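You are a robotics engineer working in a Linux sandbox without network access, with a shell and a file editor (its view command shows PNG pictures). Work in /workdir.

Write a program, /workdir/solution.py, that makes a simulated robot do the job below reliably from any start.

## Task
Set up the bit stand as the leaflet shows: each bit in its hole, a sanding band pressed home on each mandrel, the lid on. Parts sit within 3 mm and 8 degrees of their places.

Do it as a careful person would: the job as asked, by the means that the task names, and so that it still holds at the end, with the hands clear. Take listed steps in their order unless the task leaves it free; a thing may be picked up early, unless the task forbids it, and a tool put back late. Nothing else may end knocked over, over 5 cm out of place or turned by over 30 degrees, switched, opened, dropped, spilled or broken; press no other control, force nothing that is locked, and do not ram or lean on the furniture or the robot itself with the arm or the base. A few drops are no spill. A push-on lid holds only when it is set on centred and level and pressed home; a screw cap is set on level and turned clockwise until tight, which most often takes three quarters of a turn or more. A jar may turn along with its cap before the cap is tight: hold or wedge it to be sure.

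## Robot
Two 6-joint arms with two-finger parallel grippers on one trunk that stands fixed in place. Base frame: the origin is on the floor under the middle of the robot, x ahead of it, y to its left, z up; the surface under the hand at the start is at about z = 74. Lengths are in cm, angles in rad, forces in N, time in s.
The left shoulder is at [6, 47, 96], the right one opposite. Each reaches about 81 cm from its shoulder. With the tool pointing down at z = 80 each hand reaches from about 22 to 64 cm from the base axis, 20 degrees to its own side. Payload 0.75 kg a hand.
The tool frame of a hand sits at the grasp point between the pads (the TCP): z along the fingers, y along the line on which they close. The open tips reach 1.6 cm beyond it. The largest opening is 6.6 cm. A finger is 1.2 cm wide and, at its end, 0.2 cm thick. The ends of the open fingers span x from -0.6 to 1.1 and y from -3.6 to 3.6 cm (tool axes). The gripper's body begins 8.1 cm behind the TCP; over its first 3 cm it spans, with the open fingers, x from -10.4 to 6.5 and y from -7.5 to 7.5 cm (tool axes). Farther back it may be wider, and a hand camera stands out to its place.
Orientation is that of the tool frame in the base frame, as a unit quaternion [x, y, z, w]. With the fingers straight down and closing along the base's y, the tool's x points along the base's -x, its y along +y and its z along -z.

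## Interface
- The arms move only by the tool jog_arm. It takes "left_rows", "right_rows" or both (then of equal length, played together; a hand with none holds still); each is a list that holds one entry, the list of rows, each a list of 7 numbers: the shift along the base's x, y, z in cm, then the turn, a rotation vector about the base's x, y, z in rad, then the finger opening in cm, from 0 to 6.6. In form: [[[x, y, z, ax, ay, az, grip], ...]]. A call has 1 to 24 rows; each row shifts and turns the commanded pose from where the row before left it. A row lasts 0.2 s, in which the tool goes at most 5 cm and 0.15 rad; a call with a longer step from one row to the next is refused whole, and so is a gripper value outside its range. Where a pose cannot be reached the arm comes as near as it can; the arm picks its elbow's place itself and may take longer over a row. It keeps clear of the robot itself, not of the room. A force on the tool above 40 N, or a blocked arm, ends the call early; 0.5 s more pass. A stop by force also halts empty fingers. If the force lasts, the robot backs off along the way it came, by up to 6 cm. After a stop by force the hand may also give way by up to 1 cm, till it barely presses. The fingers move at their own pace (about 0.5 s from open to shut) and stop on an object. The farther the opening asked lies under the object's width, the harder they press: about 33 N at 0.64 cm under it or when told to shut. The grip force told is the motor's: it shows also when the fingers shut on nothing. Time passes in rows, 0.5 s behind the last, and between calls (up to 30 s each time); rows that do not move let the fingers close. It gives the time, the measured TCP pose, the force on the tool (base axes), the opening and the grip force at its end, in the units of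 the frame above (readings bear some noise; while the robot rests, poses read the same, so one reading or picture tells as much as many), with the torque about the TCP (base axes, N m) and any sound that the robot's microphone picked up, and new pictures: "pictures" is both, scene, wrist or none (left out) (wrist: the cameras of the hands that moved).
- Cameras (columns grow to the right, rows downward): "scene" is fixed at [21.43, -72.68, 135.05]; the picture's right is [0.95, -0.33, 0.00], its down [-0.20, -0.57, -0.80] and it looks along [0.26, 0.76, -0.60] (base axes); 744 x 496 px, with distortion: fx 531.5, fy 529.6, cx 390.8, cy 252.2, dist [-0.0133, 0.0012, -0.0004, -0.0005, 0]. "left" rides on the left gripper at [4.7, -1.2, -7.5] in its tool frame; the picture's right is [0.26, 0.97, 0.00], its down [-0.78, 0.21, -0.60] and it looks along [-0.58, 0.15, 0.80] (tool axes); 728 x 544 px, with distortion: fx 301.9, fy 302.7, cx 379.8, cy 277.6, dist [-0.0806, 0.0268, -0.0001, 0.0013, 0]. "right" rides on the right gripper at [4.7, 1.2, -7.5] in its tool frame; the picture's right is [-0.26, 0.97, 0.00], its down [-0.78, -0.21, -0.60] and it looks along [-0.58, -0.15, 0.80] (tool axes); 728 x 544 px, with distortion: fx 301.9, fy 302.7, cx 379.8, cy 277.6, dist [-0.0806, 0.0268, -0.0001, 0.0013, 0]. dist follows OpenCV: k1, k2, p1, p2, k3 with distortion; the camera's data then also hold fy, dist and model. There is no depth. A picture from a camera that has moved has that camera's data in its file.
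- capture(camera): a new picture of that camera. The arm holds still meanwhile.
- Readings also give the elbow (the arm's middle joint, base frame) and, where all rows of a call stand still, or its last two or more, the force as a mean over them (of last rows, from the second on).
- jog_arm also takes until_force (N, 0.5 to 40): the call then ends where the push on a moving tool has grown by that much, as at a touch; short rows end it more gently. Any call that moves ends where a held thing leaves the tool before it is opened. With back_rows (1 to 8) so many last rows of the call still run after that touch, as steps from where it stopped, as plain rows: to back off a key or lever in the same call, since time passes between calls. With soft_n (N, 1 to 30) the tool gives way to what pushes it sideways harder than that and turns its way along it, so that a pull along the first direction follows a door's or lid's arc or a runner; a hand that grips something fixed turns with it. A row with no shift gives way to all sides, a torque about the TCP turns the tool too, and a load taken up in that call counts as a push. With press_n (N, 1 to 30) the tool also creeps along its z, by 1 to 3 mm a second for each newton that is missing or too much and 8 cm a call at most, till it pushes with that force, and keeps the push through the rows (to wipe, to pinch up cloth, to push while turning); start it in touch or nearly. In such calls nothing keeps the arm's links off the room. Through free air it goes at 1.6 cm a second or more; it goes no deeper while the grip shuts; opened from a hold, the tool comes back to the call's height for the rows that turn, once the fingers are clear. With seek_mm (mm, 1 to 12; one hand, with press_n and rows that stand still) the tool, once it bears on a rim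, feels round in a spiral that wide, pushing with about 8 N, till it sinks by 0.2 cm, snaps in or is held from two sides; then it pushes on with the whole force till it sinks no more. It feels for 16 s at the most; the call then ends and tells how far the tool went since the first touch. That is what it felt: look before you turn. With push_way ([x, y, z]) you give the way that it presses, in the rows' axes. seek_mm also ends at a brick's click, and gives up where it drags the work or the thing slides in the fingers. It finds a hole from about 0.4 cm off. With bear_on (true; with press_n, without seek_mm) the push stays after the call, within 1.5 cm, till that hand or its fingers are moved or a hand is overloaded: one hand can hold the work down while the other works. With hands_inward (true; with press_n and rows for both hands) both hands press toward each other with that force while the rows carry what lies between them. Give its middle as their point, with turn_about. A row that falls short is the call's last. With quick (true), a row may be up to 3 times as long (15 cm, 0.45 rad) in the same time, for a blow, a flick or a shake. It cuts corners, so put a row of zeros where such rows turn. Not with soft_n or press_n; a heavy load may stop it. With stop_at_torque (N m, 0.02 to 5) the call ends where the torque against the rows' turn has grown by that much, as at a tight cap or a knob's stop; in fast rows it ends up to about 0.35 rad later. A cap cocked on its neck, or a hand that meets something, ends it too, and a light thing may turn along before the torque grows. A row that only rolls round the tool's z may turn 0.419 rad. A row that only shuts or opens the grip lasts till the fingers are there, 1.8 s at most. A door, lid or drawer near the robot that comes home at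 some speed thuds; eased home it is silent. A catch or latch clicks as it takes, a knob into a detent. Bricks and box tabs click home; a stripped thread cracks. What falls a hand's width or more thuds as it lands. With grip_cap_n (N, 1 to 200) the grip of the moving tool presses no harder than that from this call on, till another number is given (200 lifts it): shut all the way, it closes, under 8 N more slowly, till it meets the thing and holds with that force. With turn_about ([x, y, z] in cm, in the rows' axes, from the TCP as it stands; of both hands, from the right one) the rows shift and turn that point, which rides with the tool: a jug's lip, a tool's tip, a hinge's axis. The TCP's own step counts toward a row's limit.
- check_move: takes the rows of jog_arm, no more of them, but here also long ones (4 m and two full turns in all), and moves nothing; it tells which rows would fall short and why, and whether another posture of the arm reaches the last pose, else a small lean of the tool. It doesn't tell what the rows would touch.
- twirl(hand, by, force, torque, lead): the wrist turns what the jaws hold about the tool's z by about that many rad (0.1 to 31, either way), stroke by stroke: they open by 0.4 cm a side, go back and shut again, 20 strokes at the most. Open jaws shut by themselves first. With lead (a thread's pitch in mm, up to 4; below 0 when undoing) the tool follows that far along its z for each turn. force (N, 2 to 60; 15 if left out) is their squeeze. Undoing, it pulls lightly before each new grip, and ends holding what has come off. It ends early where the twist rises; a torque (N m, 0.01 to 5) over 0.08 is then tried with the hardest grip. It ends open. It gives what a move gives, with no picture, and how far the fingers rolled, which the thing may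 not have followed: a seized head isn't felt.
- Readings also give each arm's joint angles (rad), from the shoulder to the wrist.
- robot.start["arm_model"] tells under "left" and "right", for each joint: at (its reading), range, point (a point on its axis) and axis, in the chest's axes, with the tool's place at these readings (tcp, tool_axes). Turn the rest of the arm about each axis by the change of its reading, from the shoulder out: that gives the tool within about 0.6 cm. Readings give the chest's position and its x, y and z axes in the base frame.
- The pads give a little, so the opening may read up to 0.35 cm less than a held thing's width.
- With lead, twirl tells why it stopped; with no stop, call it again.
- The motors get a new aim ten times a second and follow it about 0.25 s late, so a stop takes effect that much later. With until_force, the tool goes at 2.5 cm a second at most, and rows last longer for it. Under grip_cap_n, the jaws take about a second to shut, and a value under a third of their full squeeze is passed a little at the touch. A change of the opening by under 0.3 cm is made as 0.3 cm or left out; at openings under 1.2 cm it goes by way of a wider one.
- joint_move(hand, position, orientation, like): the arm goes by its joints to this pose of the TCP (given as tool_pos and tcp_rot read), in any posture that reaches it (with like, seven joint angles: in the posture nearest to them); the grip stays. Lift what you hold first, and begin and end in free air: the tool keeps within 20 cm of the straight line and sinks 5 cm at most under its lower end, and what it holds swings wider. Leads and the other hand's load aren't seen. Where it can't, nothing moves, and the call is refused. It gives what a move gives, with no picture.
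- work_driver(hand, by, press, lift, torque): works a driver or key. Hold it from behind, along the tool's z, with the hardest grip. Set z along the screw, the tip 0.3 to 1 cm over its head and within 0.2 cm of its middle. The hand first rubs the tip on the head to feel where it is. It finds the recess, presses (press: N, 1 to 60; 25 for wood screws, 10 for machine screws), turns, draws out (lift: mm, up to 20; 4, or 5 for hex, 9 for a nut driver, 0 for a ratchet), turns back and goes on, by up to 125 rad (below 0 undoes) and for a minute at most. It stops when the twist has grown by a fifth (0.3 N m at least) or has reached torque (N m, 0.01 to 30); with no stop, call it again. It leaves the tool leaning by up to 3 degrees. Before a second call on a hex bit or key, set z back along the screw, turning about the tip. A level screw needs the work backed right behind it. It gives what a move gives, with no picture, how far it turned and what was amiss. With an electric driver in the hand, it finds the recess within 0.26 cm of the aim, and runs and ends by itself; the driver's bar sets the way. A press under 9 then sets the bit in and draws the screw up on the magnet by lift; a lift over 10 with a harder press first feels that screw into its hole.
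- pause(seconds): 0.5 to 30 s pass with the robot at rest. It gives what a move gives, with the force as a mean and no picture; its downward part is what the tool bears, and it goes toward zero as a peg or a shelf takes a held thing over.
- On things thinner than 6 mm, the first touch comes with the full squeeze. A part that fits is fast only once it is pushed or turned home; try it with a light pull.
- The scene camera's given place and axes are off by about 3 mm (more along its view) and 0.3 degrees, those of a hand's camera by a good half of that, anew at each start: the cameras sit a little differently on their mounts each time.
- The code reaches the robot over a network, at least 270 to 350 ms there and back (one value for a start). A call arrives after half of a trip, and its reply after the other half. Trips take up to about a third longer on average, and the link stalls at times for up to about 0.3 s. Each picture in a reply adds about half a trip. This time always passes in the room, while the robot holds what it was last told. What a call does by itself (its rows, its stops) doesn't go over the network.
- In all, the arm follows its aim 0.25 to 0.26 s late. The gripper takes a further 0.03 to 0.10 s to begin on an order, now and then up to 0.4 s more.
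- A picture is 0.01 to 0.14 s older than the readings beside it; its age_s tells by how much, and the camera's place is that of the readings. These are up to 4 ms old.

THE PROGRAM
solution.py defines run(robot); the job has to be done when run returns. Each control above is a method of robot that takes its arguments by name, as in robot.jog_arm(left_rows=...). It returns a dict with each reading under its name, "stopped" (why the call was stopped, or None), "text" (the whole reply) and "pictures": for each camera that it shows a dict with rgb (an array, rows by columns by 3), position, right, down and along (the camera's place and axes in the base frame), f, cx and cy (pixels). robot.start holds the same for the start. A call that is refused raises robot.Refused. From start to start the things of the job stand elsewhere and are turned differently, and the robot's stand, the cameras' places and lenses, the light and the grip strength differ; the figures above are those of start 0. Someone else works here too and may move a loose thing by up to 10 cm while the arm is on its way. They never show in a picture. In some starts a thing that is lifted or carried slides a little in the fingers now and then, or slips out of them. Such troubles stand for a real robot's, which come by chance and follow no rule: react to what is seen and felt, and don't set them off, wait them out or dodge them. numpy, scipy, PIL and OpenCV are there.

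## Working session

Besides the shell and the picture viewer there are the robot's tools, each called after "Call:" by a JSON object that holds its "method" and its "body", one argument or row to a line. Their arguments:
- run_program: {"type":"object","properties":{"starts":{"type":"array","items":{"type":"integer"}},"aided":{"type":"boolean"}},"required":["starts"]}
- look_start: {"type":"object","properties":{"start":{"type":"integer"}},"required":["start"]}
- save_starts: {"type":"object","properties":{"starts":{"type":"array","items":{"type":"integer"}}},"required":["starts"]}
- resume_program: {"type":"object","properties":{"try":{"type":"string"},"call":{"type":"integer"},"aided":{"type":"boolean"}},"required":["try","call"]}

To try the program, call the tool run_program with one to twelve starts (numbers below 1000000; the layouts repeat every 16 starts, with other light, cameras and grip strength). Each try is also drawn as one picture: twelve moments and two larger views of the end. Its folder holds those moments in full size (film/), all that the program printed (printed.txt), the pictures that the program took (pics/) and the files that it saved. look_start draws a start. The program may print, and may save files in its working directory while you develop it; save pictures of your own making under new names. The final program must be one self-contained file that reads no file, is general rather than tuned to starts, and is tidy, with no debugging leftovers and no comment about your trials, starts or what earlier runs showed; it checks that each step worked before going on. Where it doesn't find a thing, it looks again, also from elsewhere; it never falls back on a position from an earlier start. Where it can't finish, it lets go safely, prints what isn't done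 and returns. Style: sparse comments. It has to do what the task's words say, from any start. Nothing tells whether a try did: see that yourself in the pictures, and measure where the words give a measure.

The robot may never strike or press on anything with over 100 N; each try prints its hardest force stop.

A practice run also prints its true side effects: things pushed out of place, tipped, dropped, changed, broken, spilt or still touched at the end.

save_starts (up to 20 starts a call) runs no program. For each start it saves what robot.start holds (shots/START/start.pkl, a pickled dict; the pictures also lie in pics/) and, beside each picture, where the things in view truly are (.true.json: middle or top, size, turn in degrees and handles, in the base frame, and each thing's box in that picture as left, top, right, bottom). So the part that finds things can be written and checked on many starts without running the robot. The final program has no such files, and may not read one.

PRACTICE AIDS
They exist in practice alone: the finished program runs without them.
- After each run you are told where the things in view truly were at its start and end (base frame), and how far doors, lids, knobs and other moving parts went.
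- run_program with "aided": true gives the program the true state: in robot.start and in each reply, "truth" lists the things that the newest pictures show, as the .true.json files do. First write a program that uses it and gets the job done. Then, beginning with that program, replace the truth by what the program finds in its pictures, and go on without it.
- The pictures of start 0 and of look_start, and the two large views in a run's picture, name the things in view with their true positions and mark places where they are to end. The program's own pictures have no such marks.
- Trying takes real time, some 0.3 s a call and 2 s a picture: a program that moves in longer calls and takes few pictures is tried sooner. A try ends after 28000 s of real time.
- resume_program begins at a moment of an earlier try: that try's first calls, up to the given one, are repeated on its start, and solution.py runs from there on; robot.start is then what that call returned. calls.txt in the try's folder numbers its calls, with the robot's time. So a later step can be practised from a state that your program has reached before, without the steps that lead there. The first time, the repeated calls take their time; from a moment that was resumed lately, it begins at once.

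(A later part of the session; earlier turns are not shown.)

```bash
cd /workdir && cat src/h_handling.py
```

```text
# ---------------------------------------------------------------- picking and placing

GRIP_HEIGHT = {'mandrel': 3.1, 'flame': 3.1, 'carbide': 3.15, 'polisher': 2.9, 'brush': 3.5, 'band': 0.75, 'lid': 5.15}
GIRTH = {'mandrel': 0.36, 'flame': 0.34, 'carbide': 0.4, 'polisher': 0.55, 'brush': 0.55, 'band': 0.62, 'lid': 1.4}
STAGES = [(x, y) for x in (33, 37, 41, 45) for y in range(-32, 33, 4)]
CORNERS = np.array([[0.85, 0, 1.58], [-0.14, 0, 1.53]])
HEELS = {False: (np.array([1.02, 0, 0.7]), 0.193), True: (np.array([-0.45, 0, 0.68]), 0.35)}


def foot_first(thing, t, R):
    """A held thing's frame in the tool's axes. Until a band has been tried, either end can be its foot."""
    if not thing.keyed and R[2, 2] > 0:
        return t + BAND_LENGTH * R[:, 2], R @ np.diag([1.0, -1, -1])
    return t, R


class Grasp:
    """A tool orientation, and a point on the thing's axis that a point of the tool is to meet."""

    def __init__(self, arm, thing, R, height, on_tool, opening, cost, skew=0.0):
        self.arm, self.thing, self.opening, self.cost, self.skew = arm, thing, opening, cost, skew
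        self.height, self.on_tool = height, np.array(on_tool, float)
        self.planned, self.staged = (R, thing.yaw()), False

    def R(self):
        R, yaw = self.planned
        return R if self.thing.stands() else rz(wrap(self.thing.yaw() - yaw, np.pi)) @ R

    def point(self):
        return self.thing.at(self.height)

    def p(self):
        return self.point() - self.R() @ self.on_tool

    def in_hand(self):
        t, R = self.thing.pose()
        return foot_first(self.thing, (t - self.p()) @ self.R(), self.R().T @ R)


class Planner(Scene):
    def grasps(self, arm, thing):
        if thing.stands():
            inverted = thing.axis()[2] < 0
            height, best = (0.5, 0.8) if inverted else (GRIP_HEIGHT[thing.kind], 0.5)
            for turned, tilt in itertools.product(np.arange(-1.05, 1.06, 0.15), np.arange(0.2, 1.0, 0.08)):
                yield Grasp(arm, thing, stance(arm.heading(thing.at(0)) + turned, tilt, inverted), height, [0.42 - 0.12 * inverted, 0, 1.55],
                            3.2 if thing.kind == 'lid' else 2.0, 0.2 * abs(turned) + 0.6 * abs(tilt - best))
            return
        for quarter, skew, tilt in itertools.product(range(4), (0, -0.35, 0.35), np.arange(0.06, 0.93, 0.06)):
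            endwise = quarter % 2
            if skew and (endwise or not thing.colour):
                continue
            if thing.colour:
                height, level = BAND_LENGTH / 2, BAND_RADIUS
            else:
                height = LENGTH[thing.kind] / 2 if endwise else GRIP_HEIGHT[thing.kind] + 0.2
                level = REST[thing.kind][0] + REST[thing.kind][1] * height
            azimuth = thing.yaw() + quarter * np.pi / 2 + skew
            R = stance(azimuth, tilt)
            middle = rz(azimuth) @ [0.5 - 0.42 * tilt, 0, level - 0.03]
            for opening in (1.9, 1.4):
                yield Grasp(arm, thing, R, height, CORNERS[0] + middle @ R, opening + (LENGTH[thing.kind] - 0.76) * endwise,
                            (0.5 if thing.colour else 1.5) * endwise + 1.9 - opening + 0.3 * abs(tilt - 0.6) + 3 * abs(skew), skew)

    def placings(self, arm, thing, t, R, goal, spare):
        """Hand poses that stand a thing, held at t and R, on a goal; each with its cost."""
        S = swing(R[:, 2], UP)
        straight = arm.heading(goal) - bearing(S[:, 2])
        turns = straight + np.arange(-0.9, 0.91, 0.15)
        if thing.kind == 'lid':
            turns = self.base.yaw() - bearing((S @ R)[:, 0]) + np.array([0, np.pi])
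        for angle in turns if S[2, 2] < -0.5 - 0.12 * spare else ():
            tool = rz(angle) @ S
            ease = min(arm.ease(goal + h * UP - tool @ t, tool) for h in (0, 4))
            if ease > 0.4 * spare - 0.3:
                yield 1 - ease + 0.25 * abs(wrap(angle - straight)) + self.whim(), goal - tool @ t, tool

    def best_placing(self, arm, thing, t, R, goal, blocks, spare=0):
        """With spare, it leaves a margin for a hold that turns out otherwise than planned."""
        best = None
        for cost, p, tool in sorted(self.placings(arm, thing, t, R, goal, spare), key=lambda c: c[0]):
            if best and cost > best[0]:
                break
            room = self.room(p, tool, 1.6, blocks)
            cost += 2 * max(0.25 - room, 0)
            if room > 0.15 * spare - 0.15 and (best is None or cost < best[0]):
                best = cost, p, tool
        return best

    def feasible(self, thing, arms):
        """The grasps that are in reach and have room, cheapest first."""
        blocks = self.blocks([thing, thing.carrier] if thing.on('mandrel') else [thing])
        options = [(g.cost + 1 - ease + self.whim(), g) for arm in arms for g in self.grasps(arm, thing)
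                   for ease in [min(arm.ease(g.p() + h * UP, g.R()) for h in (0, 4))] if ease > 0]
        return ((cost, g) for cost, g in sorted(options, key=lambda c: c[0]) if self.room(g.p(), g.R(), g.opening, blocks) > 0)

    def plan(self, thing, goal, without=()):
        """The cheapest grasp that one hand can both take and set down on the goal, with its cost."""
        blocks, best, known = self.blocks([thing, *without]), (np.inf, None), {}
        for cost, grasp in self.feasible(thing, self.arms):
            if cost > best[0]:
                break
            t, R = grasp.in_hand()
            key = grasp.arm, *np.round(R[:, 2] if thing.kind != 'lid' else R.ravel(), 2)
            if key not in known:
                known[key] = self.best_placing(grasp.arm, thing, t, R, goal, blocks, 1)
            if known[key] and cost + known[key][0] < best[0]:
                best = cost + known[key][0], grasp
        return best

    def stagings(self, arm, thing, t, R, up):
        """Hand poses that lay a held thing on the bare table, easiest first; each with the thing as it then lies.
        up is the tool's direction that was up when it took the thing. Without it, the thing is stood on its foot."""
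        axis = R[:, 2]
        S = swing(axis, UP)
        if up is not None and (thing.kind in HEADS or axis @ up < 0.7):
            S = swing(up - 0.3 * UP - (up - 0.3 * UP) @ axis * axis, UP)
        V = thing.shape(UP).V @ R.T + t
        height = TABLE - (np.vstack([V, CORNERS]) @ S[2]).min()
        blocks, options = self.blocks([thing]), []
        for spot, turned in itertools.product(STAGES, np.arange(-1.5, 1.6, 0.3)):
            tool = rz(arm.heading(np.r_[spot, 0]) + turned - bearing(S[:, 2])) @ S
            p = np.r_[spot - (tool @ t)[:2], height]
            ease = min(arm.ease(p + h * UP, tool) for h in (0, 4))
            if ease > 0.2:
                options.append((1 - ease + 0.1 * abs(turned) + 0.01 * norm(spot - thing.at(0)[:2]), p, tool))
        for _, p, tool in sorted(options, key=lambda c: c[0]):
            points = V[::2] @ tool.T + p
            if self.gaps(points, blocks)[0].min() > 2.5 and points[:, 0].min() > NEAR and self.room(p, tool, 2.4, blocks) > 0:
                laid = copy.copy(thing)
                laid.put(p + tool @ t, tool @ R, None)
                yield p, tool, laid

    def best_staging(self, arm, thing, t, R, up, goal, without):
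        """A staging from which the thing can well be brought to the goal, with its cost."""
        best = np.inf, None
        for p, tool, laid in itertools.islice(self.stagings(arm, thing, t, R, up), 0, 300, 3):
            cost = self.plan(laid, goal, [thing, *without])[0]
            if cost < best[0]:
                best = cost, (p, tool)
            if cost < 0.35:
                break
        return best

    def choose(self, thing, goal, without):
        """A grasp that leads to the goal, directly or by way of a staging."""
        cost, grasp = self.plan(thing, goal, without)
        if cost < 1.0:
            return grasp
        for _, other in itertools.islice(self.feasible(thing, self.arms), 0, 24, 4):
            if self.best_staging(other.arm, thing, *other.in_hand(), other.R()[2], goal, without)[0] < cost - 0.4:
                other.staged = True
                return other
        if grasp is None:
            raise Trouble(f'no hand can get at the {thing}')
        return grasp


class Handler(Planner):
    def sight_before_grasp(self, grasp, first):
        arm, thing = grasp.arm, grasp.thing
        view = self.look(arm)[0]
        if thing.on('mandrel'):
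            score = self.align(self.clear_of(view, thing), thing, 0.15)
        elif thing.sunk:
            if not self.register(view, thing.carrier, 14 * first, first):
                raise Trouble(f'the {thing.carrier} has moved')
            self.peer(view, arm)
            thing.plant(thing.carrier, thing.hole)
            shift, score = thing.offset(self.clear_of(view, thing), 0.1)
            thing.put(thing.at(0) + shift, thing.pose()[1], thing.carrier)
        elif thing.kind == 'lid':
            if first:
                seen = spot_knob(view, lambda middle: view.on_plane(middle, thing.at(KNOB_TOP - 0.6)[2])[0] - (KNOB_TOP - 0.6) * UP)
                if seen is None or norm(seen - thing.at(0)) > 2:
                    raise Trouble('the lid is not where it was')
                thing.put(seen, thing.pose()[1], None)
            t, score = fit_knob(view, thing.at(0), 0.15)
            thing.put(t, thing.pose()[1], None)
        else:
            if first:
                seen = thing.colour and self.spot_band(view, thing.colour)
                if seen and norm(seen.middle() - thing.middle()) < 1.8:
                    thing.move_over(seen.middle())
                else:
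                    thing.follow(view, 27)
                thing.trace(view, 0.15)
                self.align(view, thing, 0.4)
            thing.follow(view, 12)
            score = thing.trace(view, 0.15)[0]
        if score < (0.5 if thing.colour and not thing.stands() else 0.3):
            raise Trouble(f'the {thing} is not where it was')

    def settle(self, grasp):
        """Sets the open fingers down round a lying thing. The touch tells how high the hand truly is."""
        arm = grasp.arm
        for _ in range(4):
            if not arm.sink(grasp.on_tool, grasp.point() - 1.0 * UP, 4.0, step=0.2):
                arm.bias[2] += np.clip(grasp.point()[2] - arm.point(grasp.on_tool)[2], -0.25, 1)
            self.sight_before_grasp(grasp, False)
            miss = grasp.point() - arm.point(grasp.on_tool)
            if norm(miss) < 0.22:
                return
            arm.rise(1.2)
        raise Trouble(f'the fingers do not get round the {grasp.thing}')

    def straddle(self, grasp):
        """Lowers the open fingers round a standing thing. One that stands in a hole must not be pushed aside as they shut."""
        arm, thing = grasp.arm, grasp.thing
        for k in range(4):
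            arm.sink(grasp.on_tool, grasp.point(), step=0.2)
            if thing.sunk:
                self.sight_before_grasp(grasp, False)
            arm.centre(grasp.on_tool, grasp.point())
            if norm(grasp.point() - arm.point(grasp.on_tool)) < 0.22 + 0.04 * k:
                return
            arm.rise(1.4)
        raise Trouble(f'the fingers do not get round the {thing}')

    def approach(self, grasp):
        arm, thing = grasp.arm, grasp.thing
        arm.grip = grasp.opening
        self.travel(arm, grasp.p() + 4.5 * UP, grasp.R())
        self.sight_before_grasp(grasp, True)
        S = grasp.R() @ arm.pose()[1].T
        if norm(rotvec(S)) > 0.04:
            arm.swivel(S, grasp.on_tool)
            arm.rise(0)
        over = (thing.model()[1][:, 2].max() + 0.4 - grasp.point()[2] if thing.stands() else 1.1) * UP
        arm.sink(grasp.on_tool, grasp.point() + over, step=0.3)
        self.sight_before_grasp(grasp, False)
        if thing.stands():
            self.straddle(grasp)
        else:
            self.settle(grasp)

    def pick(self, grasp):
        arm, thing = grasp.arm, grasp.thing
        self.approach(grasp)
        for force in (8, 8) if grasp.opening > 4 else (24,) if 0.5 < GIRTH[thing.kind] < 1 else (12, 12, 200):
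            width = arm.set_grip(0, grip_cap_n=force)
        if width < GIRTH[thing.kind] or self.link.reply['stopped']:
            arm.set_grip(grasp.opening)
            arm.lift(3)
            raise Trouble(f'the fingers got no good hold of the {thing}')
        before = copy.copy(thing)
        thing.put(*thing.pose(), arm)
        if grasp.skew:
            S = swing(thing.R[:, 2], thing.R[:, 2] * [1, 0, 1])
            thing.t, thing.R = thing.t + grasp.height * (thing.R - S @ thing.R)[:, 2], S @ thing.R
        thing.t[1] -= (thing.t + thing.R[:, 2] * grasp.height)[1]
        thing.t, thing.R = foot_first(thing, thing.t, thing.R)
        thing.sunk, arm.held, arm.taken, arm.up, arm.setbacks = 0.0, thing, (thing.t, thing.R), arm.pose()[1][2], 0
        if self.loose.get(thing.name) is thing:
            del self.loose[thing.name]
        self.draw_out(arm, before)

    def draw_out(self, arm, before):
        """Lifts what has just been grasped, and puts it back if its holder comes along."""
        thing, start = arm.held, arm.point(TIP)
        if before.on('mandrel'):
            self.watch(arm, before.carrier.at(FLANGE))
            arm.lift(1.05, 0.3)
            stuck = self.has_risen(before.carrier, self.other(arm), (arm.point(TIP) - start)[2], thing)
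            if not stuck:
                arm.climb(start + 2.2 * UP, 0.3)
        else:
            arm.lift(*(0.8, 0.35) if before.sunk else (2.2,))
            stuck = before.sunk and not all(self.work_loose(arm, before.carrier, start + h * UP) for h in (0.8, 2.2))
        self.check_hold(arm)
        if stuck:
            arm.sink(TIP, start + 0.15 * UP)
            self.release(arm)
            vars(thing).update(vars(before))
            arm.lift(3)
            raise Trouble(f'the {before.carrier} came up with the {thing}')

    def work_loose(self, arm, holder, goal):
        """Draws a bit up to a goal, and rocks it while its holder hangs on. Tells whether the holder stayed down."""
        bias = arm.bias
        for k in range(4):
            if k:
                arm.rock(arm.held.t + arm.held.R[:, 2])
            arm.climb(goal)
            down = self.register(self.look(arm)[0], holder, 24 * (k > 0)) and bias[2] - arm.bias[2] < 0.35
            arm.bias = bias
            self.check_hold(arm)
            if down:
                return True
        return False

    def has_risen(self, mandrel, watcher, height, band):
        view = self.look(watcher)[0]
        self.register(view, self.base, 12)
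        view, scores = self.clear_of(view, mandrel).masked([band]), []
        for rise in (0, height / 2, height):
            probe = copy.copy(mandrel)
            probe.t, probe.sunk = probe.t + rise * UP, probe.sunk - rise
            scores.append(probe.refine([view], [0.02, 0.02, 0.01 + 0.15 * rise, 0.02, 0.02, 0], 0.8, reaches=(3, 2, 1.5)))
        return max(scores[1:]) > scores[0] + 0.05

    @staticmethod
    def check_hold(arm):
        if arm.width() < 0.15:
            raise Trouble(f'the {arm.held} has slipped out of the fingers')

    def release(self, arm):
        arm.set_grip(min(max(arm.width() + 1.1, 1.6), WIDE))
        arm.held = None

    def set_aside(self, arm, goal, without):
        thing = arm.held
        holds = (thing.t, thing.R, arm.up), (*arm.taken, arm.up), (thing.t, thing.R, None)
        pose = (self.best_staging(arm, thing, *holds[0], goal, without)[1]
                or next((staging for hold in holds for staging in self.stagings(arm, thing, *hold)), ())[:2])
        if not pose:
            raise Trouble(f'there is no place to lay the {thing} down')
        p, R = pose
        self.travel(arm, p + 2 * UP, R)
        arm.sink(np.zeros(3), p - UP, 3.5, 0.25)
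        thing.put(*thing.pose(), None)
        self.loose[thing.name] = thing
        self.release(arm)
        arm.lift(3)

    def watch(self, arm, point):
        """Brings the other hand's camera to where it sees, from the side, what a hand does at a point."""
        p, R = arm.pose()
        avoid = np.vstack([self.cloud(arm, p + h * UP, R) for h in (-3, 0, 3)])
        watcher, holes = self.other(arm), np.array([self.base.at(hole, DECK) for hole in BACK_ROW + FRONT_ROW])

        def merit(p, S, ray, distance):
            shown = (np.abs(watcher.lens.pix((holes - p) @ S) - [364, 130]) < [320, 110]).all(1).mean()
            return abs(ray @ R[:, 1]) + 0.6 * shown - 0.025 * distance - 3 * max(0.5 + ray[2], 0)

        self.vantage(watcher, point, merit, (19, 21, 23, 26, 30), avoid=avoid)

    @staticmethod
    def measure_band(arm, views):
        """Finds by its colour how a held band has slid and turned between the fingers, then fits its outline."""
        band, (t, R), (p, S) = arm.held, arm.taken, arm.pose()
        slides = box(np.linspace(-0.8, 0.4, 13), [0], np.linspace(-0.6, 0.6, 9))
        middles, best = t + R[:, 2] * BAND_LENGTH / 2 + slides, []
        band.t, band.R = t, R
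        for angle in np.linspace(-0.7, 0.7, 15):
            axes = np.tile(S @ ry(angle) @ R[:, 2], (len(slides), 1))
            merit = sum(colour_match(view, band, p + middles @ S.T, axes) for view in views) - 0.1 * norm(slides)
            best.append((merit.max() - 0.3 * abs(angle), middles[merit.argmax()], ry(angle) @ R))
        _, middle, band.R = max(best, key=lambda b: b[0])
        band.t = middle - band.R[:, 2] * BAND_LENGTH / 2
        return band.refine(views, [0.12, 0.03, 0.12, 0.03, 0.06, 0.03], BAND_LENGTH / 2, S, (4, 3, 2, 1.5, 1.5))

    @staticmethod
    def measure_bit(arm, views):
        """Fits a held bit where it last was, and from other guesses if it has slid."""
        thing, (t, R), fits = arm.held, arm.taken, []
        pivot = GRIP_HEIGHT[thing.kind]
        slides = [(t + pivot * R[:, 2] + (slid - pivot) * ry(angle) @ R[:, 2], ry(angle) @ R)
                  for angle, slid in itertools.product((0, -0.2, 0.2, -0.45, 0.45), (0, -0.3, 0.3))]
        for thing.t, thing.R in [(thing.t, thing.R)] * 2 + slides:
            score = thing.refine(views, [0.15, 0.03, 0.15, 0.04, 0.1, 0.04], pivot, arm.pose()[1],
                                 (8, 6, 4, 3, 2, 1.5) if fits else (4, 3, 2, 1.5))
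            turned = thing.R[:, 2] - R[:, 2]
            fits.append((score - 0.25 * norm(turned) - 0.15 * norm(thing.t - t + pivot * turned) - 0.04 * (len(fits) > 1),
                         score, thing.t, thing.R))
            if len(fits) > 1 and max(f[1] for f in fits) > 0.75:
                break
        _, thing.score, thing.t, thing.R = max(fits, key=lambda f: f[0])
        return thing.score

    def both_views(self, arm, search):
        """Views of the base from a hand that holds something and from the other. The first may show too little of it."""
        views = self.look(arm, self.other(arm))
        self.check_hold(arm)
        if not self.register(views[1], self.base, search):
            raise Trouble('the base is not where it was')
        self.register(views[0], self.base, search)
        return views

    def inspect(self, arm, search=0, mandrel=None):
        """Measures the held thing, and a mandrel under it, against the base with both cameras."""
        thing, views = arm.held, self.both_views(arm, search)
        t, R = self.base.pose()
        for view in views:
            self.peer(view, arm)
            view.solids.append(ConvexHull(slab(7.15, 3.75, (0, DECK - 0.05)) @ R.T + t).equations)
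        own, side = (self.clear_of(v, thing) for v in views)
        score = (self.measure_band if thing.colour else self.measure_bit)(arm, [own, side])
        if thing.colour and thing.exposure(side) > 0.3:
            score = min(score, copy.copy(thing).refine([side], np.zeros(6), 0, reaches=[1.5]))
        if score < 0.25:
            raise Trouble(f'the two cameras do not agree about the {thing}')
        if mandrel:
            mandrel.plant(self.base, mandrel.hole)
            views = [self.clear_of(v, mandrel).masked([thing]) for v in views]
            mandrel.score = mandrel.refine(views, [0.01, 0.01, 0.005, 0.015, 0.015, 0], 0.8, reaches=(3, 2, 1.5, 1.5))
            if mandrel.score < 0.5:
                mandrel.plant(self.base, mandrel.hole)
        return score

    def carry(self, arm, goal, over, without=()):
        """Takes the held thing to a height over its goal, and has the other hand watch."""
        thing = arm.held
        _, p, R = self.best_placing(arm, thing, thing.t, thing.R, goal, self.blocks(without))
        self.travel(arm, p + over * UP, R)
        self.watch(arm, goal + (over - 1.5) * UP)

    def line_up(self, arm, goal, mandrel=None):
        """Brings the held thing upright over a goal, and measures it there."""
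        thing = arm.held
        for _ in range(5):
            if thing.axis()[2] < np.cos(0.04):
                S = swing(thing.axis(), UP)
                R = S @ arm.pose()[1]
                if thing.axis()[2] < np.cos(0.3) or arm.ease(goal() - R @ thing.t, R) < -0.4:
                    raise Trouble(f'the {thing} has turned in the fingers')
                arm.swivel(S, thing.t)
                arm.rise(max(goal()[2] + 2.2 - thing.at(0)[2], 0))
            arm.sink(thing.t, goal() + 1.3 * UP)
            self.inspect(arm, 0, mandrel)
            if thing.axis()[2] > np.cos(0.05) and norm((thing.at(0) - goal())[:2]) < 0.35:
                return
            arm.rise(0.8)

    def insert(self, arm, hole):
        thing = arm.held
        mouth = lambda: self.base.at(hole, DECK)
        self.carry(arm, mouth() - 1.2 * UP, 3.7)
        self.inspect(arm, 12)
        for k in range(6):
            self.line_up(arm, mouth)
            arm.sink(thing.t, mouth() + 0.25 * UP)
            if norm((thing.at(0) - mouth())[:2]) < 0.12 + 0.01 * k:
                arm.sink(thing.t, mouth() - 0.5 * UP)
                self.inspect(arm)
                off = thing.at(0) - mouth()
                if off[2] < -0.25 and norm(off[:2]) < -0.6 * off[2]:
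                    break
            arm.rise(2.0)
        else:
            raise Trouble(f'the {thing} does not go into its hole')
        arm.sink(thing.t, mouth() - (BORE_DEPTH - 0.4) * UP, 8)
        self.release(arm)
        thing.plant(self.base, hole)
        arm.lift(2.0)

    def sleeve(self, arm, mandrel):
        band = arm.held
        top = lambda: mandrel.at(LENGTH['mandrel'])
        self.carry(arm, mandrel.at(FLANGE - 0.15), 3.9, [mandrel])
        self.inspect(arm, 12, mandrel)
        if mandrel.score < 0.4 and not arm.setbacks:
            raise Trouble(f'no mandrel is to be seen under the {band}')
        for _ in range(4):
            self.line_up(arm, top, mandrel)
            if arm.sink(band.t, top() - 0.55 * UP, 3.0, 0.12, 14):
                break
            arm.rise(2.0)
        else:
            raise Trouble(f'the {band} does not go onto its mandrel')
        arm.sink(band.t, top() - 1.0 * UP, 5.0)
        self.release(arm)
        band.put(mandrel.at(FLANGE), mandrel.pose()[1], mandrel)
        arm.lift(2.5)

    def measure_lid(self, arm, search=0):
        """Measures the lid while it is high enough for its edges not to be taken for the base's."""
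        lid, views = arm.held, self.both_views(arm, search)
        lid.score = lid.refine(views, [0.15, 0.15, 0.15, 0.04, 0.04, 0.04], GRIP_HEIGHT['lid'], reaches=(24, 16, 12, 8, 6, 4, 3, 2, 1.5))
        return lid.score

    def squaring(self, lid):
        """The turn that makes the lid level and square with the base."""
        S = swing(lid.axis(), UP)
        return rz(wrap(self.base.yaw() - bearing(S @ lid.pose()[1][:, 0]), np.pi)) @ S

    def cover(self, arm):
        lid = arm.held
        seat = lambda height=0.0: self.base.at(SEAT + height)
        self.carry(arm, seat(), 5.5)
        for k in range(8):
            self.measure_lid(arm, 12)
            for _ in range(3):
                if norm(rotvec(self.squaring(lid))) > 0.012:
                    arm.swivel(self.squaring(lid), lid.t)
                    arm.rise(seat(5.5)[2] - lid.at(0)[2])
            arm.sink(lid.t, seat(4.0), steer=lambda: self.squaring(lid))
            self.measure_lid(arm)
            arm.sink(lid.t, seat(1.1), steer=lambda: self.squaring(lid))
            if arm.sink(lid.t, seat(0.35), 3.5, 0.12, 20, lambda: self.squaring(lid)):
                break
            arm.rise(4.5)
        else:
            raise Trouble('the lid does not go over the deck')
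        arm.sink(lid.t, seat(-0.5), 4.0)
        arm.press(lid.t + GRIP_HEIGHT['lid'] * lid.R[:, 2], 12)
        self.release(arm)
        lid.put(seat(), self.base.pose()[1], self.base)
        arm.lift(3)

    def press_band(self, band):
        """Presses on a seated band with the flat of the shut fingers."""
        top, blocks, options = band.at(BAND_LENGTH), self.blocks([band, band.carrier]), []
        for arm, over, slope, turned in itertools.product(self.arms, HEELS, np.arange(0.2, 0.5, 0.04), np.arange(-1.2, 1.21, 0.15)):
            heel, taper = HEELS[over]
            R = stance(arm.heading(top) + turned, np.pi / 2 - slope - taper, over)
            ease = min(arm.ease(top + h * UP - R @ heel, R) for h in (0, 4))
            if ease > 0.2:
                options.append((4 * slope - ease + 0.2 * abs(turned) + 0.01 * norm(arm.point(TIP) - top) + 0.2 * over + self.whim(), arm, heel, R))
        for _, arm, heel, R in sorted(options, key=lambda c: c[0]):
            if self.room(top - R @ heel, R, 0, blocks) > 0.3:
                break
        else:
            raise Trouble(f'there is no room to press the {band}')
        arm.grip = 0
        self.travel(arm, top + 3 * UP - R @ heel, R)
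        for height in (1.2, -0.5):
            view = self.look(arm)[0]
            found, view = self.register(view, self.base, 12), self.clear_of(view, band)
            if not (self.align(view, band, 0.15) > 0.5 if band.exposure(view) > 0.4 else found):
                raise Trouble(f'the {band} is not where it was')
            arm.sink(heel, band.at(BAND_LENGTH) + height * UP, 3.0, 0.2)
        arm.press(heel, 21)
        miss = arm.point(heel) - band.at(BAND_LENGTH)
        arm.lift(3)
        if not self.link.snapped and (miss[2] < -0.6 or norm(miss[:2]) > 0.5):
            raise Trouble(f'the fingers slid off the {band}')
```

```bash
cd /workdir && cat src/i_job.py && cat src/g_scene.py
```

```text
# ---------------------------------------------------------------- the job

PLAN = ([('mandrel', hole) for hole in BACK_ROW] + list(zip(BAND_ORDER, BACK_ROW)) + list(zip(BIT_ORDER, FRONT_ROW))
        + [('lid', None)])


class Job(Handler):
    def __init__(self, robot):
        super().__init__(robot)
        self.done, self.checked, self.fast, self.wanted = {}, set(), set(), None

    def source(self, name):
        """The thing to work on next: a held or a loose one before one that stands in a holder."""
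        free = [t for t in self.things if t.name == name and t not in self.done.values()]
        for thing in free:
            if thing.carrier in self.arms:
                return thing
        stock = sorted((t for t in free if t.sunk or t.on('mandrel')), key=lambda t: t.on('board'))
        return stock[0] if stock and name not in self.loose else self.study(name)

    def fetch(self, thing, goal, without=()):
        """Gets a thing into a hand that can set it on the goal, and gives that hand."""
        for _ in range(4):
            arm, staged = thing.carrier, False
            if arm not in self.arms:
                self.wanted = thing
                grasp = self.choose(thing, goal, without)
                self.pick(grasp)
                arm, staged = grasp.arm, grasp.staged
            if not staged and self.best_placing(arm, thing, thing.t, thing.R, goal, self.blocks(without)):
                return arm
            self.set_aside(arm, goal, without)
            thing = self.source(thing.name)
        raise Trouble(f'no hand gets a fit hold of the {thing}')

    def shown(self, thing, view):
        """Whether a view shows a thing at its place on the stand."""
        view, probe = self.clear_of(view, thing), copy.copy(thing)
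        if thing.kind == 'lid':
            t, score = fit_knob(view, thing.at(0), 0.15)
            return score > 0.55 and norm(np.cross(t - thing.at(0), unit(thing.at(KNOB_TOP) - view.o))) < 0.25
        sigma = [0.1, 0.1, 0.06, 0.03, 0.03, 0] if thing.colour else [0.02, 0.02, 0.02, 0.03, 0.03, 0]
        score = probe.refine([view], sigma, 0.8, reaches=(4, 3, 2, 1.5))
        if thing.exposure(view) < 0.4 or norm(probe.middle() - thing.middle()) > 0.35:
            return False
        if thing.colour:
            return score > 0.6 and tinted(view, thing.colour)[view.cover(*probe.model(), 0) > view.hidden].mean() > 0.35
        return score > 0.5

    def confirm(self, thing, holder=None):
        """Looks whether a thing is in its place on the stand or another holder: first as the hands are, then from elsewhere."""
        holder = holder or self.base
        point = thing.at(KNOB_TOP) if thing.kind == 'lid' else thing.middle()
        free = sorted((arm for arm in self.arms if not arm.held), key=lambda arm: norm(point - arm.shoulder))
        near = [arm for arm in free if norm(arm.point(TIP) - point) < 22]
        if near and any(self.register(view, holder) and self.shown(thing, view) for view in self.look(*near)):
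            return True
        for aside in (0.5, -0.5, 0):
            self.view_from(free[0], point, (19, 22, 26), aside, 1.0)
            view = self.look(free[0])[0]
            if not self.register(view, holder, 12):
                self.refind(holder, free[0])
            elif self.shown(thing, view):
                return True
        return False

    def mislay(self, thing):
        """Notes that a thing is not where it should be, and so lies about somewhere near."""
        self.done = {step: t for step, t in self.done.items() if t is not thing}
        thing.put(np.r_[thing.at(0)[:2], TABLE], ry(np.pi / 2) if thing.kind != 'lid' else rz(thing.yaw()), None)
        thing.sunk, thing.keyed = 0.0, thing.kind != 'band'
        self.loose[thing.name] = thing

    def expect(self, thing):
        if not self.confirm(thing):
            self.mislay(thing)
            raise Trouble(f'the {thing} is not in its place')

    def find_standing(self, bit):
        """Looks whether a loose bit has dropped into an empty hole near it."""
        for holder, holes in ((self.base, BACK_ROW + FRONT_ROW), (self.board, SLOTS)):
            holes = [hole for hole in holes if norm(holder.at(hole, 0) - bit.at(0)) < 2.5
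                     and not any(t.sunk and t.carrier is holder and t.hole == hole for t in self.things)]
            for hole in holes:
                lying = copy.copy(bit)
                bit.plant(holder, hole)
                if self.confirm(bit, holder):
                    del self.loose[bit.name]
                    return
                vars(bit).update(vars(lying))

    def put_bit(self, kind, hole):
        bit = self.source(kind)
        if not (bit.on('base') and bit.sunk and bit.hole == hole):
            arm = self.fetch(bit, self.base.at(hole, DECK - 1.2))
            bit = arm.held
            self.insert(arm, hole)
        return bit

    def put_band(self, colour, hole):
        mandrel = self.done['mandrel', hole]
        for _ in range(8):
            band = self.source(colour)
            if band.carrier is not mandrel or band.axis()[2] < 0:
                arm = self.fetch(band, mandrel.at(FLANGE - 0.15), [mandrel])
                band = arm.held
                if arm.setbacks:
                    self.expect(mandrel)
                self.sleeve(arm, mandrel)
                if not self.confirm(band):
                    self.mislay(band)
                continue
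            if not self.link.snapped and colour not in self.fast:
                self.press_band(band)
            if self.link.snapped or colour in self.fast:
                self.fast.add(colour)
                self.link.snapped = False
                return band
            band.flip()  # it only snaps on with one end first
            band.keyed = True
        raise Trouble(f'the {colour} band does not go home')

    def put_lid(self):
        arm = self.fetch(self.source('lid'), self.base.at(SEAT))
        lid = arm.held
        self.cover(arm)
        return lid

    def do(self, step):
        name, hole = step
        for arm in self.arms:
            if arm.held and (arm.held.name != name or arm.setbacks > 1 + (name in HEADS)):
                self.set_aside(arm, self.base.at(DECK + 1), [])
        self.done[step] = (self.put_lid() if name == 'lid' else self.put_band(name, hole) if name in BAND_ORDER
                           else self.put_bit(name, hole))

    def advance(self):
        """Checks the last step's result, or all of them before the lid goes on, and does the next step."""
        step = next((step for step in PLAN if step not in self.done), None)
        for thing in self.done.values():
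            if thing not in self.checked:
                self.expect(thing)
                self.checked.add(thing)
        if step:
            self.do(step)
            self.checked.discard(self.done[step])
            if len(self.done) == len(PLAN) - 1:
                self.checked -= {t for t in self.done.values() if t.kind != 'mandrel'}
        return step

    def recover(self):
        """Gets the hands clear, and finds out anew where the holders are."""
        for arm in self.arms:
            if arm.held and arm.width() < 0.15:
                self.mislay(arm.held)
                arm.held = None
            if arm.point(TIP)[2] < TABLE + 9:
                arm.lift(4)
            if arm.held:
                arm.setbacks += 1
                self.park(arm, True)
        free = [arm for arm in self.arms if not arm.held]
        if self.surveyed:
            self.refind(self.base, free[0])
            if self.left in free and any(t.on('board') or t.kind in HEADS and not t.sunk for t in self.things):
                self.refind(self.board, self.left)
            if self.right in free and self.loose:
                with contextlib.suppress(Trouble):
                    self.refind(self.tray, self.right)
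            for thing in self.things:
                doubtful = thing.on('mandrel') or thing.sunk and thing is self.wanted
                if doubtful and thing not in self.done.values() and not self.confirm(thing, thing.carrier if thing.sunk else None):
                    self.mislay(thing)
                if thing.kind in HEADS and self.loose.get(thing.name) is thing:
                    self.find_standing(thing)

    def attempt(self, action):
        for k in range(8):
            try:
                self.unrest = 0.08 * k
                if k:
                    self.recover()
                return action()
            except Trouble as trouble:
                print(f'Trying again: {trouble}.')
                last = trouble
        raise last

    def work(self):
        self.attempt(self.calibrate)
        self.attempt(self.survey)
        for _ in range(len(PLAN) + 8):
            if not self.attempt(self.advance):
                return

    def leave(self):
        """Sets down what is still held, and takes the hands away."""
        for arm in self.arms:
            with contextlib.suppress(Trouble):
                if arm.point(TIP)[2] < TABLE + 9:
                    arm.lift(4)
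                if arm.held and arm.width() > 0.15:
                    self.set_aside(arm, self.base.at(DECK), [])
        for arm in self.arms:
            with contextlib.suppress(Trouble):
                self.park(arm)


def run(robot):
    job = Job(robot)
    try:
        job.work()
    except Trouble as trouble:
        print(f'Stopping: {trouble}.')
    job.leave()
    undone = [name for name, hole in PLAN if job.done.get((name, hole)) not in job.checked]
    print(f'Not done: {", ".join(undone)}.' if undone else 'The bit stand is set up.')
# ---------------------------------------------------------------- looking and moving about

SPOTS = [(364, 130), (220, 120), (510, 120)]
SEARCH = [(42, 8), (57, 10), (42, -6), (57, -6), (40, -22), (55, -22), (40, -38), (55, -38), (40, 24), (40, 40), (58, 24), (58, 42)]
PEDESTAL = [0, 0, 1, 0, 18.2, 70, 85]
UNSEEN = [50, 0, 1, 0, 16, 50, TABLE + 7]
SLEEVE = np.vstack([4 * np.eye(3), -4 * np.eye(3), 9 * UP])


class Scene:
    def __init__(self, robot):
        self.link = Link(robot)
        self.arms = self.left, self.right = Arm(self.link, 'left'), Arm(self.link, 'right')
        self.calibration = Calibration(self.arms)
        self.things = []
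        self.base = self.board = self.tray = None
        self.loose, self.surveyed = {}, False
        self.dice, self.unrest = np.random.default_rng(0), 0.0

    def other(self, arm):
        return self.right if arm is self.left else self.left

    def whim(self):
        """A small random cost, so that what has failed is next tried in another way."""
        return self.unrest * self.dice.random()

    def blocks(self, without=()):
        fixed = [PEDESTAL] if self.surveyed else [PEDESTAL, UNSEEN]
        return np.array(fixed + [b for thing in self.things if thing not in without and thing.carrier not in self.arms
                                 for b in thing.blocks()])

    @staticmethod
    def gaps(points, blocks):
        """Sideways and upward distances of points from blocks."""
        d = points[:, None, :2] - blocks[:, :2]
        x = np.abs(d[..., 0] * blocks[:, 2] + d[..., 1] * blocks[:, 3]) - blocks[:, 4]
        y = np.abs(d[..., 1] * blocks[:, 2] - d[..., 0] * blocks[:, 3]) - blocks[:, 5]
        side = np.hypot(np.maximum(x, 0), np.maximum(y, 0)) + np.minimum(np.maximum(x, y), 0)
        return side, points[:, None, 2] - blocks[:, 6]

    def margin(self, points):
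        """How far points are from the leaflet, the shelf at the table's right end and the wall at its left."""
        right = self.tray.at(0)[1] - 28 if self.tray else -46
        left = self.board.at(0)[1] + 25 if self.board else 56
        x, y = points[..., 0], points[..., 1]
        return np.min([-beyond_wall(points), np.maximum(y - right, 38 - x), left - y], axis=0)

    def room(self, p, R, opening, blocks):
        """The room that a hand at a pose has to spare."""
        points, need = hand_cloud(round(opening, 1))
        points = points @ R.T + p
        room = np.minimum(points[:, 2] - TABLE + 0.3, self.margin(points)) - need
        low = points[:, 2] < TABLE + 12
        if low.any():
            room[low] = np.minimum(room[low], np.maximum(*self.gaps(points[low], blocks)).min(1) - need[low])
        return room.min()

    @staticmethod
    def cloud(arm, p, R):
        """Points over the hand, what it holds, the forearm and the space that the forearm rises through."""
        points = hand_cloud(round(arm.grip, 1))[0]
        if arm.held:
            points = np.vstack([points, arm.held.shape(UP).V[::3] @ arm.held.R.T + arm.held.t])
        elbow, wrist = arm.forward(arm.inverse(p, R))[2][2:4]
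        return np.vstack([points @ R.T + p] + [wrist + share * (elbow - wrist) + SLEEVE for share in np.arange(0.15, 0.9, 0.1)])

    def park(self, arm, polite=False):
        self.travel(arm, np.array([27, -32 * arm.sign, 99.0]), stance(0.4 * arm.sign, 0.1), polite)

    def travel(self, arm, p, R, polite=True):
        """Goes up, across by the joints and down again to a pose, clear of the things and the other hand."""
        q0, q1 = arm.inverse(arm.aim_p, arm.aim_R), arm.command(p, R)
        end, end_R = arm.forward(q1)[:2]
        n = int(max(norm(end - arm.aim_p) / 2.5, np.abs(q1 - q0).max() / 0.09)) + 2
        shares = (1 - np.cos(np.pi * np.arange(n + 1) / n)) / 4 + np.arange(n + 1) / n / 2
        blocks, poses, heights = self.blocks(), [], []
        floor = TABLE + 4 * (norm((end - arm.aim_p)[:2]) > 4)
        other = self.other(arm)
        theirs = cKDTree(self.cloud(other, *other.pose()))
        berth = min(3.0, theirs.query(self.cloud(arm, *arm.pose()))[0].min() - 1.0) if other.held else 4.5
        for share in shares:
            q = q0 + share * (q1 - q0)
            points = self.cloud(arm, *arm.forward(q + arm.offsets)[:2])
            side, over = self.gaps(points, blocks)
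            lowest = min(np.where(side < 2, over, 99).min(initial=99), points[:, 2].min() - floor)
            via, via_R = arm.forward(q)[:2]
            rise = max(3.0 - lowest, 0, arm.aim_p[2] + share * (end[2] + 2.5 - arm.aim_p[2]) - via[2])
            via[0] -= max(0, beyond_wall(points + rise * UP).max())
            poses.append((via, via_R))
            heights.append(via[2] + rise)
            if polite and share > 0 and theirs.query(points[::2] + rise * UP)[0].min() < berth:
                if other.held:
                    raise Blocked(f'the {arm.side} hand cannot get past the other')
                self.park(other)
                return self.travel(arm, p, R, False)
        for k, (via, _) in enumerate(poses):
            via[2] = max(h - 0.7 * max(abs(j - k) - 1, 0) for j, h in enumerate(heights))
        steps = int((poses[-1][0][2] - end[2]) / 1.5) + 1
        down = [(poses[-1][0] + (end - poses[-1][0]) * k / steps, end_R) for k in range(steps + 1)]
        arm.bias = np.zeros(3)
        stopped = arm.send(arm.rows_through(poses[:1] + poses + down))
        if stopped:
            raise Trouble(f'the {arm.side} arm was stopped on its way: {stopped}')
        at, at_R = arm.pose()
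        if norm(at - p) > 2.2 or norm(rotvec(at_R @ R.T)) > 0.12:
            arm.aim_p, arm.aim_R = arm.aim_p + at - p, at_R @ R.T @ arm.aim_R
            if polite is None:
                raise Trouble(f'the {arm.side} arm does not get there')
            self.travel(arm, p, R, None)
        arm.tare()

    def look(self, *arms):
        """A view from each of these hands, with both hands masked out."""
        views = []
        for arm, picture in zip(arms, self.link.pictures(arms)):
            view = View(picture, *arm.camera(*arm.pose()), arm.gain)
            fingers, other = Shape(finger_pieces(arm.width())), self.other(arm)
            (p, R), hand = other.pose(), hand_shape(other.width())
            view.arm, view.fingers = arm, arm.lens.cover(fingers, fingers.V)
            view.hidden = view.cover(hand, hand.V @ R.T + p, 3, view.fingers.copy())
            views.append(view)
        return views

    @staticmethod
    def peer(view, arm):
        """Lifts the mask over a hand, so that only what lies behind its fingers is hidden."""
        p, R = arm.pose()
        view.hidden = view.fingers * (view.arm is not arm)
        view.solids = [ConvexHull(V @ R.T + p).equations - [0, 0, 0, 0.02 if view.arm is arm else 0.05]
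                       for V, _, _ in finger_pieces(arm.width())]

    def clear_of(self, view, thing):
        """The view with all that stands in front of a thing masked out."""
        if thing.kind in FOOTPRINT:
            return view.masked([t for t in self.things if t.kind not in FOOTPRINT])
        far = norm(thing.at(1) - view.o)
        return view.masked([t for t in self.things if t is not thing and t.kind not in FOOTPRINT
                            and norm(t.at(1) - view.o) < far])

    def register(self, view, thing, search=0, learn=False):
        """Corrects a view and its hand's position by a flat thing in it. Tells whether the thing was there."""
        count = len([s for s in self.calibration.sights if s.arm is view.arm])
        sigma = LOOSE if count < 4 else ROUGH if count < 8 else NUDGED if search else KNOWN
        sight = Sight(self.clear_of(view, thing), thing, search, sigma)
        if not sight.good(thing is self.base and not learn):
            return not search and self.register(view, thing, 12)
        if learn:
            self.calibration.add(view.arm, sight)
        t, R = thing.pose()
        view.R, view.o = R @ sight.R.T @ view.R, R @ sight.R.T @ (view.o - sight.t) + t
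        arm = view.arm
        arm.bias = arm.bias + view.o + view.R @ arm.cam_R.T @ (TIP - arm.cam_p) - arm.point(TIP)
        return True

    @staticmethod
    def align(view, thing, sigma):
        """Corrects a view and its hand's position by a small thing in it. Gives the share of the outline that was found."""
        x, score = thing.offset(view, sigma)
        view.o, view.arm.bias = view.o - x, view.arm.bias - x
        return score

    def viewpoints(self, arm, target, distances, over=(False,)):
        """Reachable poses that show a point beside the fingers, each with its line of sight and distance."""
        for turned, tilt, flip in itertools.product(np.arange(-0.9, 0.91, 0.225), np.arange(0, 1.1, 0.15), over):
            R = stance(arm.heading(target) + turned, tilt, flip)
            for ray, distance in itertools.product(arm.lens.rays(SPOTS) @ R.T, distances):
                p = target - distance * ray - R @ arm.cam_p
                if ray[2] < -0.35 and arm.ease(p, R) > 0.5:
                    yield p, R, ray, distance

    def vantage(self, arm, target, merit, distances=(22, 26), over=(False,), avoid=None):
        """Goes to the free viewpoint of most merit. The other hand stays, or will be, at the points to avoid."""
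        blocks, theirs = self.blocks(), None if avoid is None else cKDTree(avoid)
        for p, R, ray, distance in sorted(self.viewpoints(arm, target, distances, over), key=lambda c: self.whim() - merit(*c)):
            if self.room(p, R, arm.grip, blocks) < 2:
                continue
            if theirs is None or (theirs.query(self.cloud(arm, p, R))[0].min() > 3.5
                                  and theirs.query(target - np.arange(3, distance)[:, None] * ray)[0].min() > 1.2):
                with contextlib.suppress(Blocked):
                    return self.travel(arm, p, R)
        raise Blocked(f'the {arm.side} hand finds no place to look from')

    def view_from(self, arm, target, distances, aside, slant):
        best = unit(rz(arm.heading(target) + aside) @ [slant, 0, -1])
        self.vantage(arm, target, lambda p, R, ray, distance: ray @ best - 0.002 * distance, distances)

    def view_from_above(self, arm, target, distances=(24, 28), aside=0.0):
        self.view_from(arm, target, distances, aside, 0.4)
        return self.look(arm)[0]

    def identify(self, view, kind):
        """A sight of the base, the board or the tray, wherever it is in the view."""
        sights = [Sight(view, guess, 24, LOOSE) for guess in find_flat(view, kind)]
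        if kind == 'base':
            sights = [s for s in sights if label_shown(view, s.t, s.R) > 0.08]
        if kind == 'tray':
            sights = [s for s in sights if pegs_shown(view, s.t, s.R) > 1]
        sights = [s for s in sights if s.good() and abs(s.t[2] - TABLE) < 3.5 and s.R[2, 2] > 0.98]
        return max(sights, key=lambda s: s.score, default=None)

    def find(self, kind, arm, places):
        """Looks for a flat thing at one place after another."""
        for k, place in enumerate(places):
            view = self.view_from_above(arm, np.array([*place, TABLE + 1.5]), (27, 32), 0.6 * (k % 3 - 1) * (k > 0))
            sight = self.identify(view.masked([a.held for a in self.arms if a.held]), kind)
            if sight:
                if getattr(self, kind) is None:
                    setattr(self, kind, sight.thing)
                    self.things.append(sight.thing)
                thing = sight.thing = getattr(self, kind)
                if kind == 'board' and np.cos(thing.yaw() - bearing(sight.R[:, 0])) < 0:
                    sight.R = sight.R @ rz(np.pi)
                self.calibration.add(arm, sight)
                return thing
        raise Trouble(f'the {kind} is not to be seen')

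    def refind(self, thing, arm):
        return self.find(thing.kind, arm, thing.at(0)[:2] + np.array([(0, 0), (-4, 8), (-4, -8), (4, 0), (-8, 0)]))

    def ground(self, view, uv, height):
        """Where a pixel's ray is at a height over whatever lies under it, and the flat thing there."""
        tops = [(block, flat) for flat in (self.base, self.board, self.tray) if flat
                for block in list(flat.blocks())[:1 if flat is self.tray else 2]]
        for block, flat in sorted(tops, key=lambda c: -c[0][6]):
            point = view.on_plane(uv, block[6] + height)
            if self.gaps(point, np.array([block]))[0] < 0:
                return point[0], flat
        return view.on_plane(uv, TABLE + height)[0], None

    def spot_band(self, view, colour):
        """The band of a colour, be it lying, standing or on a mandrel."""
        guesses = {}
        for patch, middle in patches(view, colour):
            places = [(*self.ground(view, middle, BAND_LENGTH / 2 if axis[2] else BAND_RADIUS), axis)
                      for axis in [UP] + [rz(a)[:, 0] for a in np.arange(0, np.pi, np.pi / 12)]]
            for mandrel in (t for t in self.things if t.kind == 'mandrel' and t.on('base')):
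                point = view.on_plane(middle, mandrel.at(FLANGE + BAND_LENGTH / 2)[2])[0]
                places += [(point, mandrel, UP)] * bool(norm(point - mandrel.at(FLANGE + BAND_LENGTH / 2)) < 0.7)
            for point, carrier, axis in places:
                if NEAR - 3 < point[0] < FAR + 3 and abs(point[1]) < SIDE and norm(point - view.o) < 50:
                    band = Thing('band', point - axis * BAND_LENGTH / 2, swing(UP, axis), carrier, colour)
                    guesses.setdefault((band.stands(), band.on('mandrel')), []).append((overlap(view, *band.model(view.o), patch), band))
        best = []
        for alike in guesses.values():
            share, band = max(alike, key=lambda g: g[0])
            if share > 0.35:
                band.score, depth = band.trace(view, 0.2, (4, 3, 2, 1.5, 1.5))
                best.append((band.score + share - 0.2 * abs(depth) - 0.1 * band.stands() + 0.2 * band.on('mandrel'), band))
        return max(best, key=lambda f: f[0], default=(0, None))[1]

    def spot_bit(self, view, kind):
        lost = [t.middle() for t in self.things if t.kind == kind and not t.sunk]
        view, found = view.masked([t for t in self.things if t.kind not in FOOTPRINT and (t.sunk or t.kind != kind)]), []
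        for pixel, yaw, mark in bit_marks(view, kind):
            point, flat = self.ground(view, pixel, 0.4)
            for way in (yaw, yaw + np.pi) if NEAR - 4 < point[0] < FAR and self.margin(point) > 0 else ():
                bit = lying_bit(kind, point - 0.4 * UP, way, flat)
                score, depth = bit.trace(view, 0.2, (4, 3, 2, 1.5, 1.5))
                bit.score = ((score + mark - 0.1 * abs(depth)) * min(bit.exposure(view) + 0.2, 1) + likeness(view, bit)
                             - (0.2 if self.margin(point) > 3.5 else 0.5))
                if bit.score > 0.55:
                    found.append((bit.score - 0.03 * min((norm(bit.middle() - p) for p in lost), default=0), bit))
        return max(found, key=lambda f: f[0], default=(0, None))[1]

    def spot_lid(self, view):
        def locate(middle):
            t, flat = self.ground(view, middle, KNOB_TOP - 0.6)
            return np.r_[t[:2], TABLE + TRAY * (flat is self.tray)]

        t = spot_knob(view, locate)
        yaw, plainly = (0, 0) if t is None else lid_yaw(view, t)
        if plainly < 0.003:
            return None
        lid = Thing('lid', t, rz(yaw))
        lid.score = 1.0
        return lid

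    def spot(self, view, name):
        return self.spot_lid(view) if name == 'lid' else self.spot_bit(view, name) if name in HEADS else self.spot_band(view, name)

    def nearest(self, point):
        return min(self.arms, key=lambda arm: norm(point - arm.shoulder))

    def search(self, names, first=(), barren=()):
        """Looks over the table until these loose things are all found, though not at the barren points."""
        for k, place in enumerate(list(first) + 2 * SEARCH):
            missing = [name for name in names if name not in self.loose]
            if not missing:
                return
            target = np.array([*place[:2], TABLE + 1])
            aside = 0.6 * (k >= len(first) + len(SEARCH)) * (-1) ** k
            try:
                view = self.view_from_above(self.nearest(target), target, (26, 30, 35), aside)
            except Blocked:
                continue
            for name in missing:
                thing = self.spot(view, name)
                if thing and all(norm(thing.middle() - point) > 2 for point in barren):
                    self.loose[name] = thing
                    self.things.append(thing)
        missing = [name for name in names if name not in self.loose]
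        if missing:
            raise Trouble(f'not to be seen: {", ".join(missing)}')

    def study(self, name):
        """Takes a close look at a loose thing, and searches for it if it is not there."""
        barren = []
        for k, aside in enumerate((0, 0.7, -0.7, 0.3, -0.3)):
            self.search([name])
            old = self.loose.pop(name)
            point = old.at(KNOB_TOP) if name == 'lid' else old.middle()
            thing = self.spot(self.view_from_above(self.nearest(point), point, (18, 21, 24, 28), aside), name)
            self.things.remove(old)
            if thing is None:
                barren += [point] * (k > 0 and name in HEADS)
                self.search([name], point[:2] + np.array([(0, 0), (-3, 7), (-3, -7), (-9, 0), (5, 0)]), barren)
                continue
            self.loose[name] = thing
            self.things.append(thing)
            if old.keyed and not thing.keyed and abs(thing.axis() @ old.axis()) > 0.7:
                thing.keyed = True
                if thing.axis() @ old.axis() < 0:
                    thing.flip()
            if thing.score > 0.7 - 0.05 * k and norm(thing.middle() - old.middle()) < 5:
                if thing.on('mandrel'):
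                    thing.put(thing.carrier.at(FLANGE), thing.carrier.pose()[1], thing.carrier)
                    del self.loose[name]
                return thing
        raise Trouble(f'the {name} is not to be seen well')

    def survey(self):
        self.find('tray', self.right, [(48, -24), (46, -14), (46, -34), (54, -24), (42, -24), (46, -6)])
        for arm, aside in ((self.right, -0.6), (self.left, 0), (self.left, -0.6)):
            with contextlib.suppress(Trouble):
                self.register(self.view_from_above(arm, self.tray.at(0), (22, 26, 30, 34), aside), self.tray, 24, True)
        self.find('board', self.left, [(51, 31), (48, 22), (48, 40), (44, 31), (56, 31)])
        views = []
        for aside in (0, -0.5, 0.5, 0.2):
            view = self.view_from_above(self.left, self.board.at(3), (22, 25), aside)
            views += [view] if self.register(view, self.board, 14, True) else []
            kinds = name_bits(views, self.board)
            if kinds and len(views) > 1:
                break
        else:
            raise Trouble('the bits are not to be seen')
        for kind, slot in zip(kinds, SLOTS):
            self.things.append(Thing(kind, UP))
            self.things[-1].plant(self.board, slot)
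        self.search(['lid'] + BAND_ORDER)
        self.surveyed = True

    def calibrate(self):
        """Looks at the base from unlike postures, so that each arm's offsets show."""
        self.park(self.right)
        self.find('base', self.left, [(50, 7), (48, 16), (48, -3), (54, 7), (40, 7)])
        self.refind(self.base, self.right)
        for arm, count in ((self.right, 3), (self.left, 7), (self.right, 4)):
            for _ in range(count):
                used = np.array([s.q + arm.offsets for s in self.calibration.sights if s.arm is arm])
                novelty = lambda p, R, ray, d: (norm((arm.inverse(p, R) - used) * [2, 1, 1, 1, 1, 0.4]).min()
                                                - 0.02 * d - 3 * max(ray[2] + 0.65, 0))
                self.vantage(arm, self.base.at(2), novelty, (19, 24) if len(used) > 2 else (25,), (False, True))
                if not self.register(self.look(arm)[0], self.base, 40 if len(used) < 4 else 16, True):
                    self.refind(self.base, arm)
```

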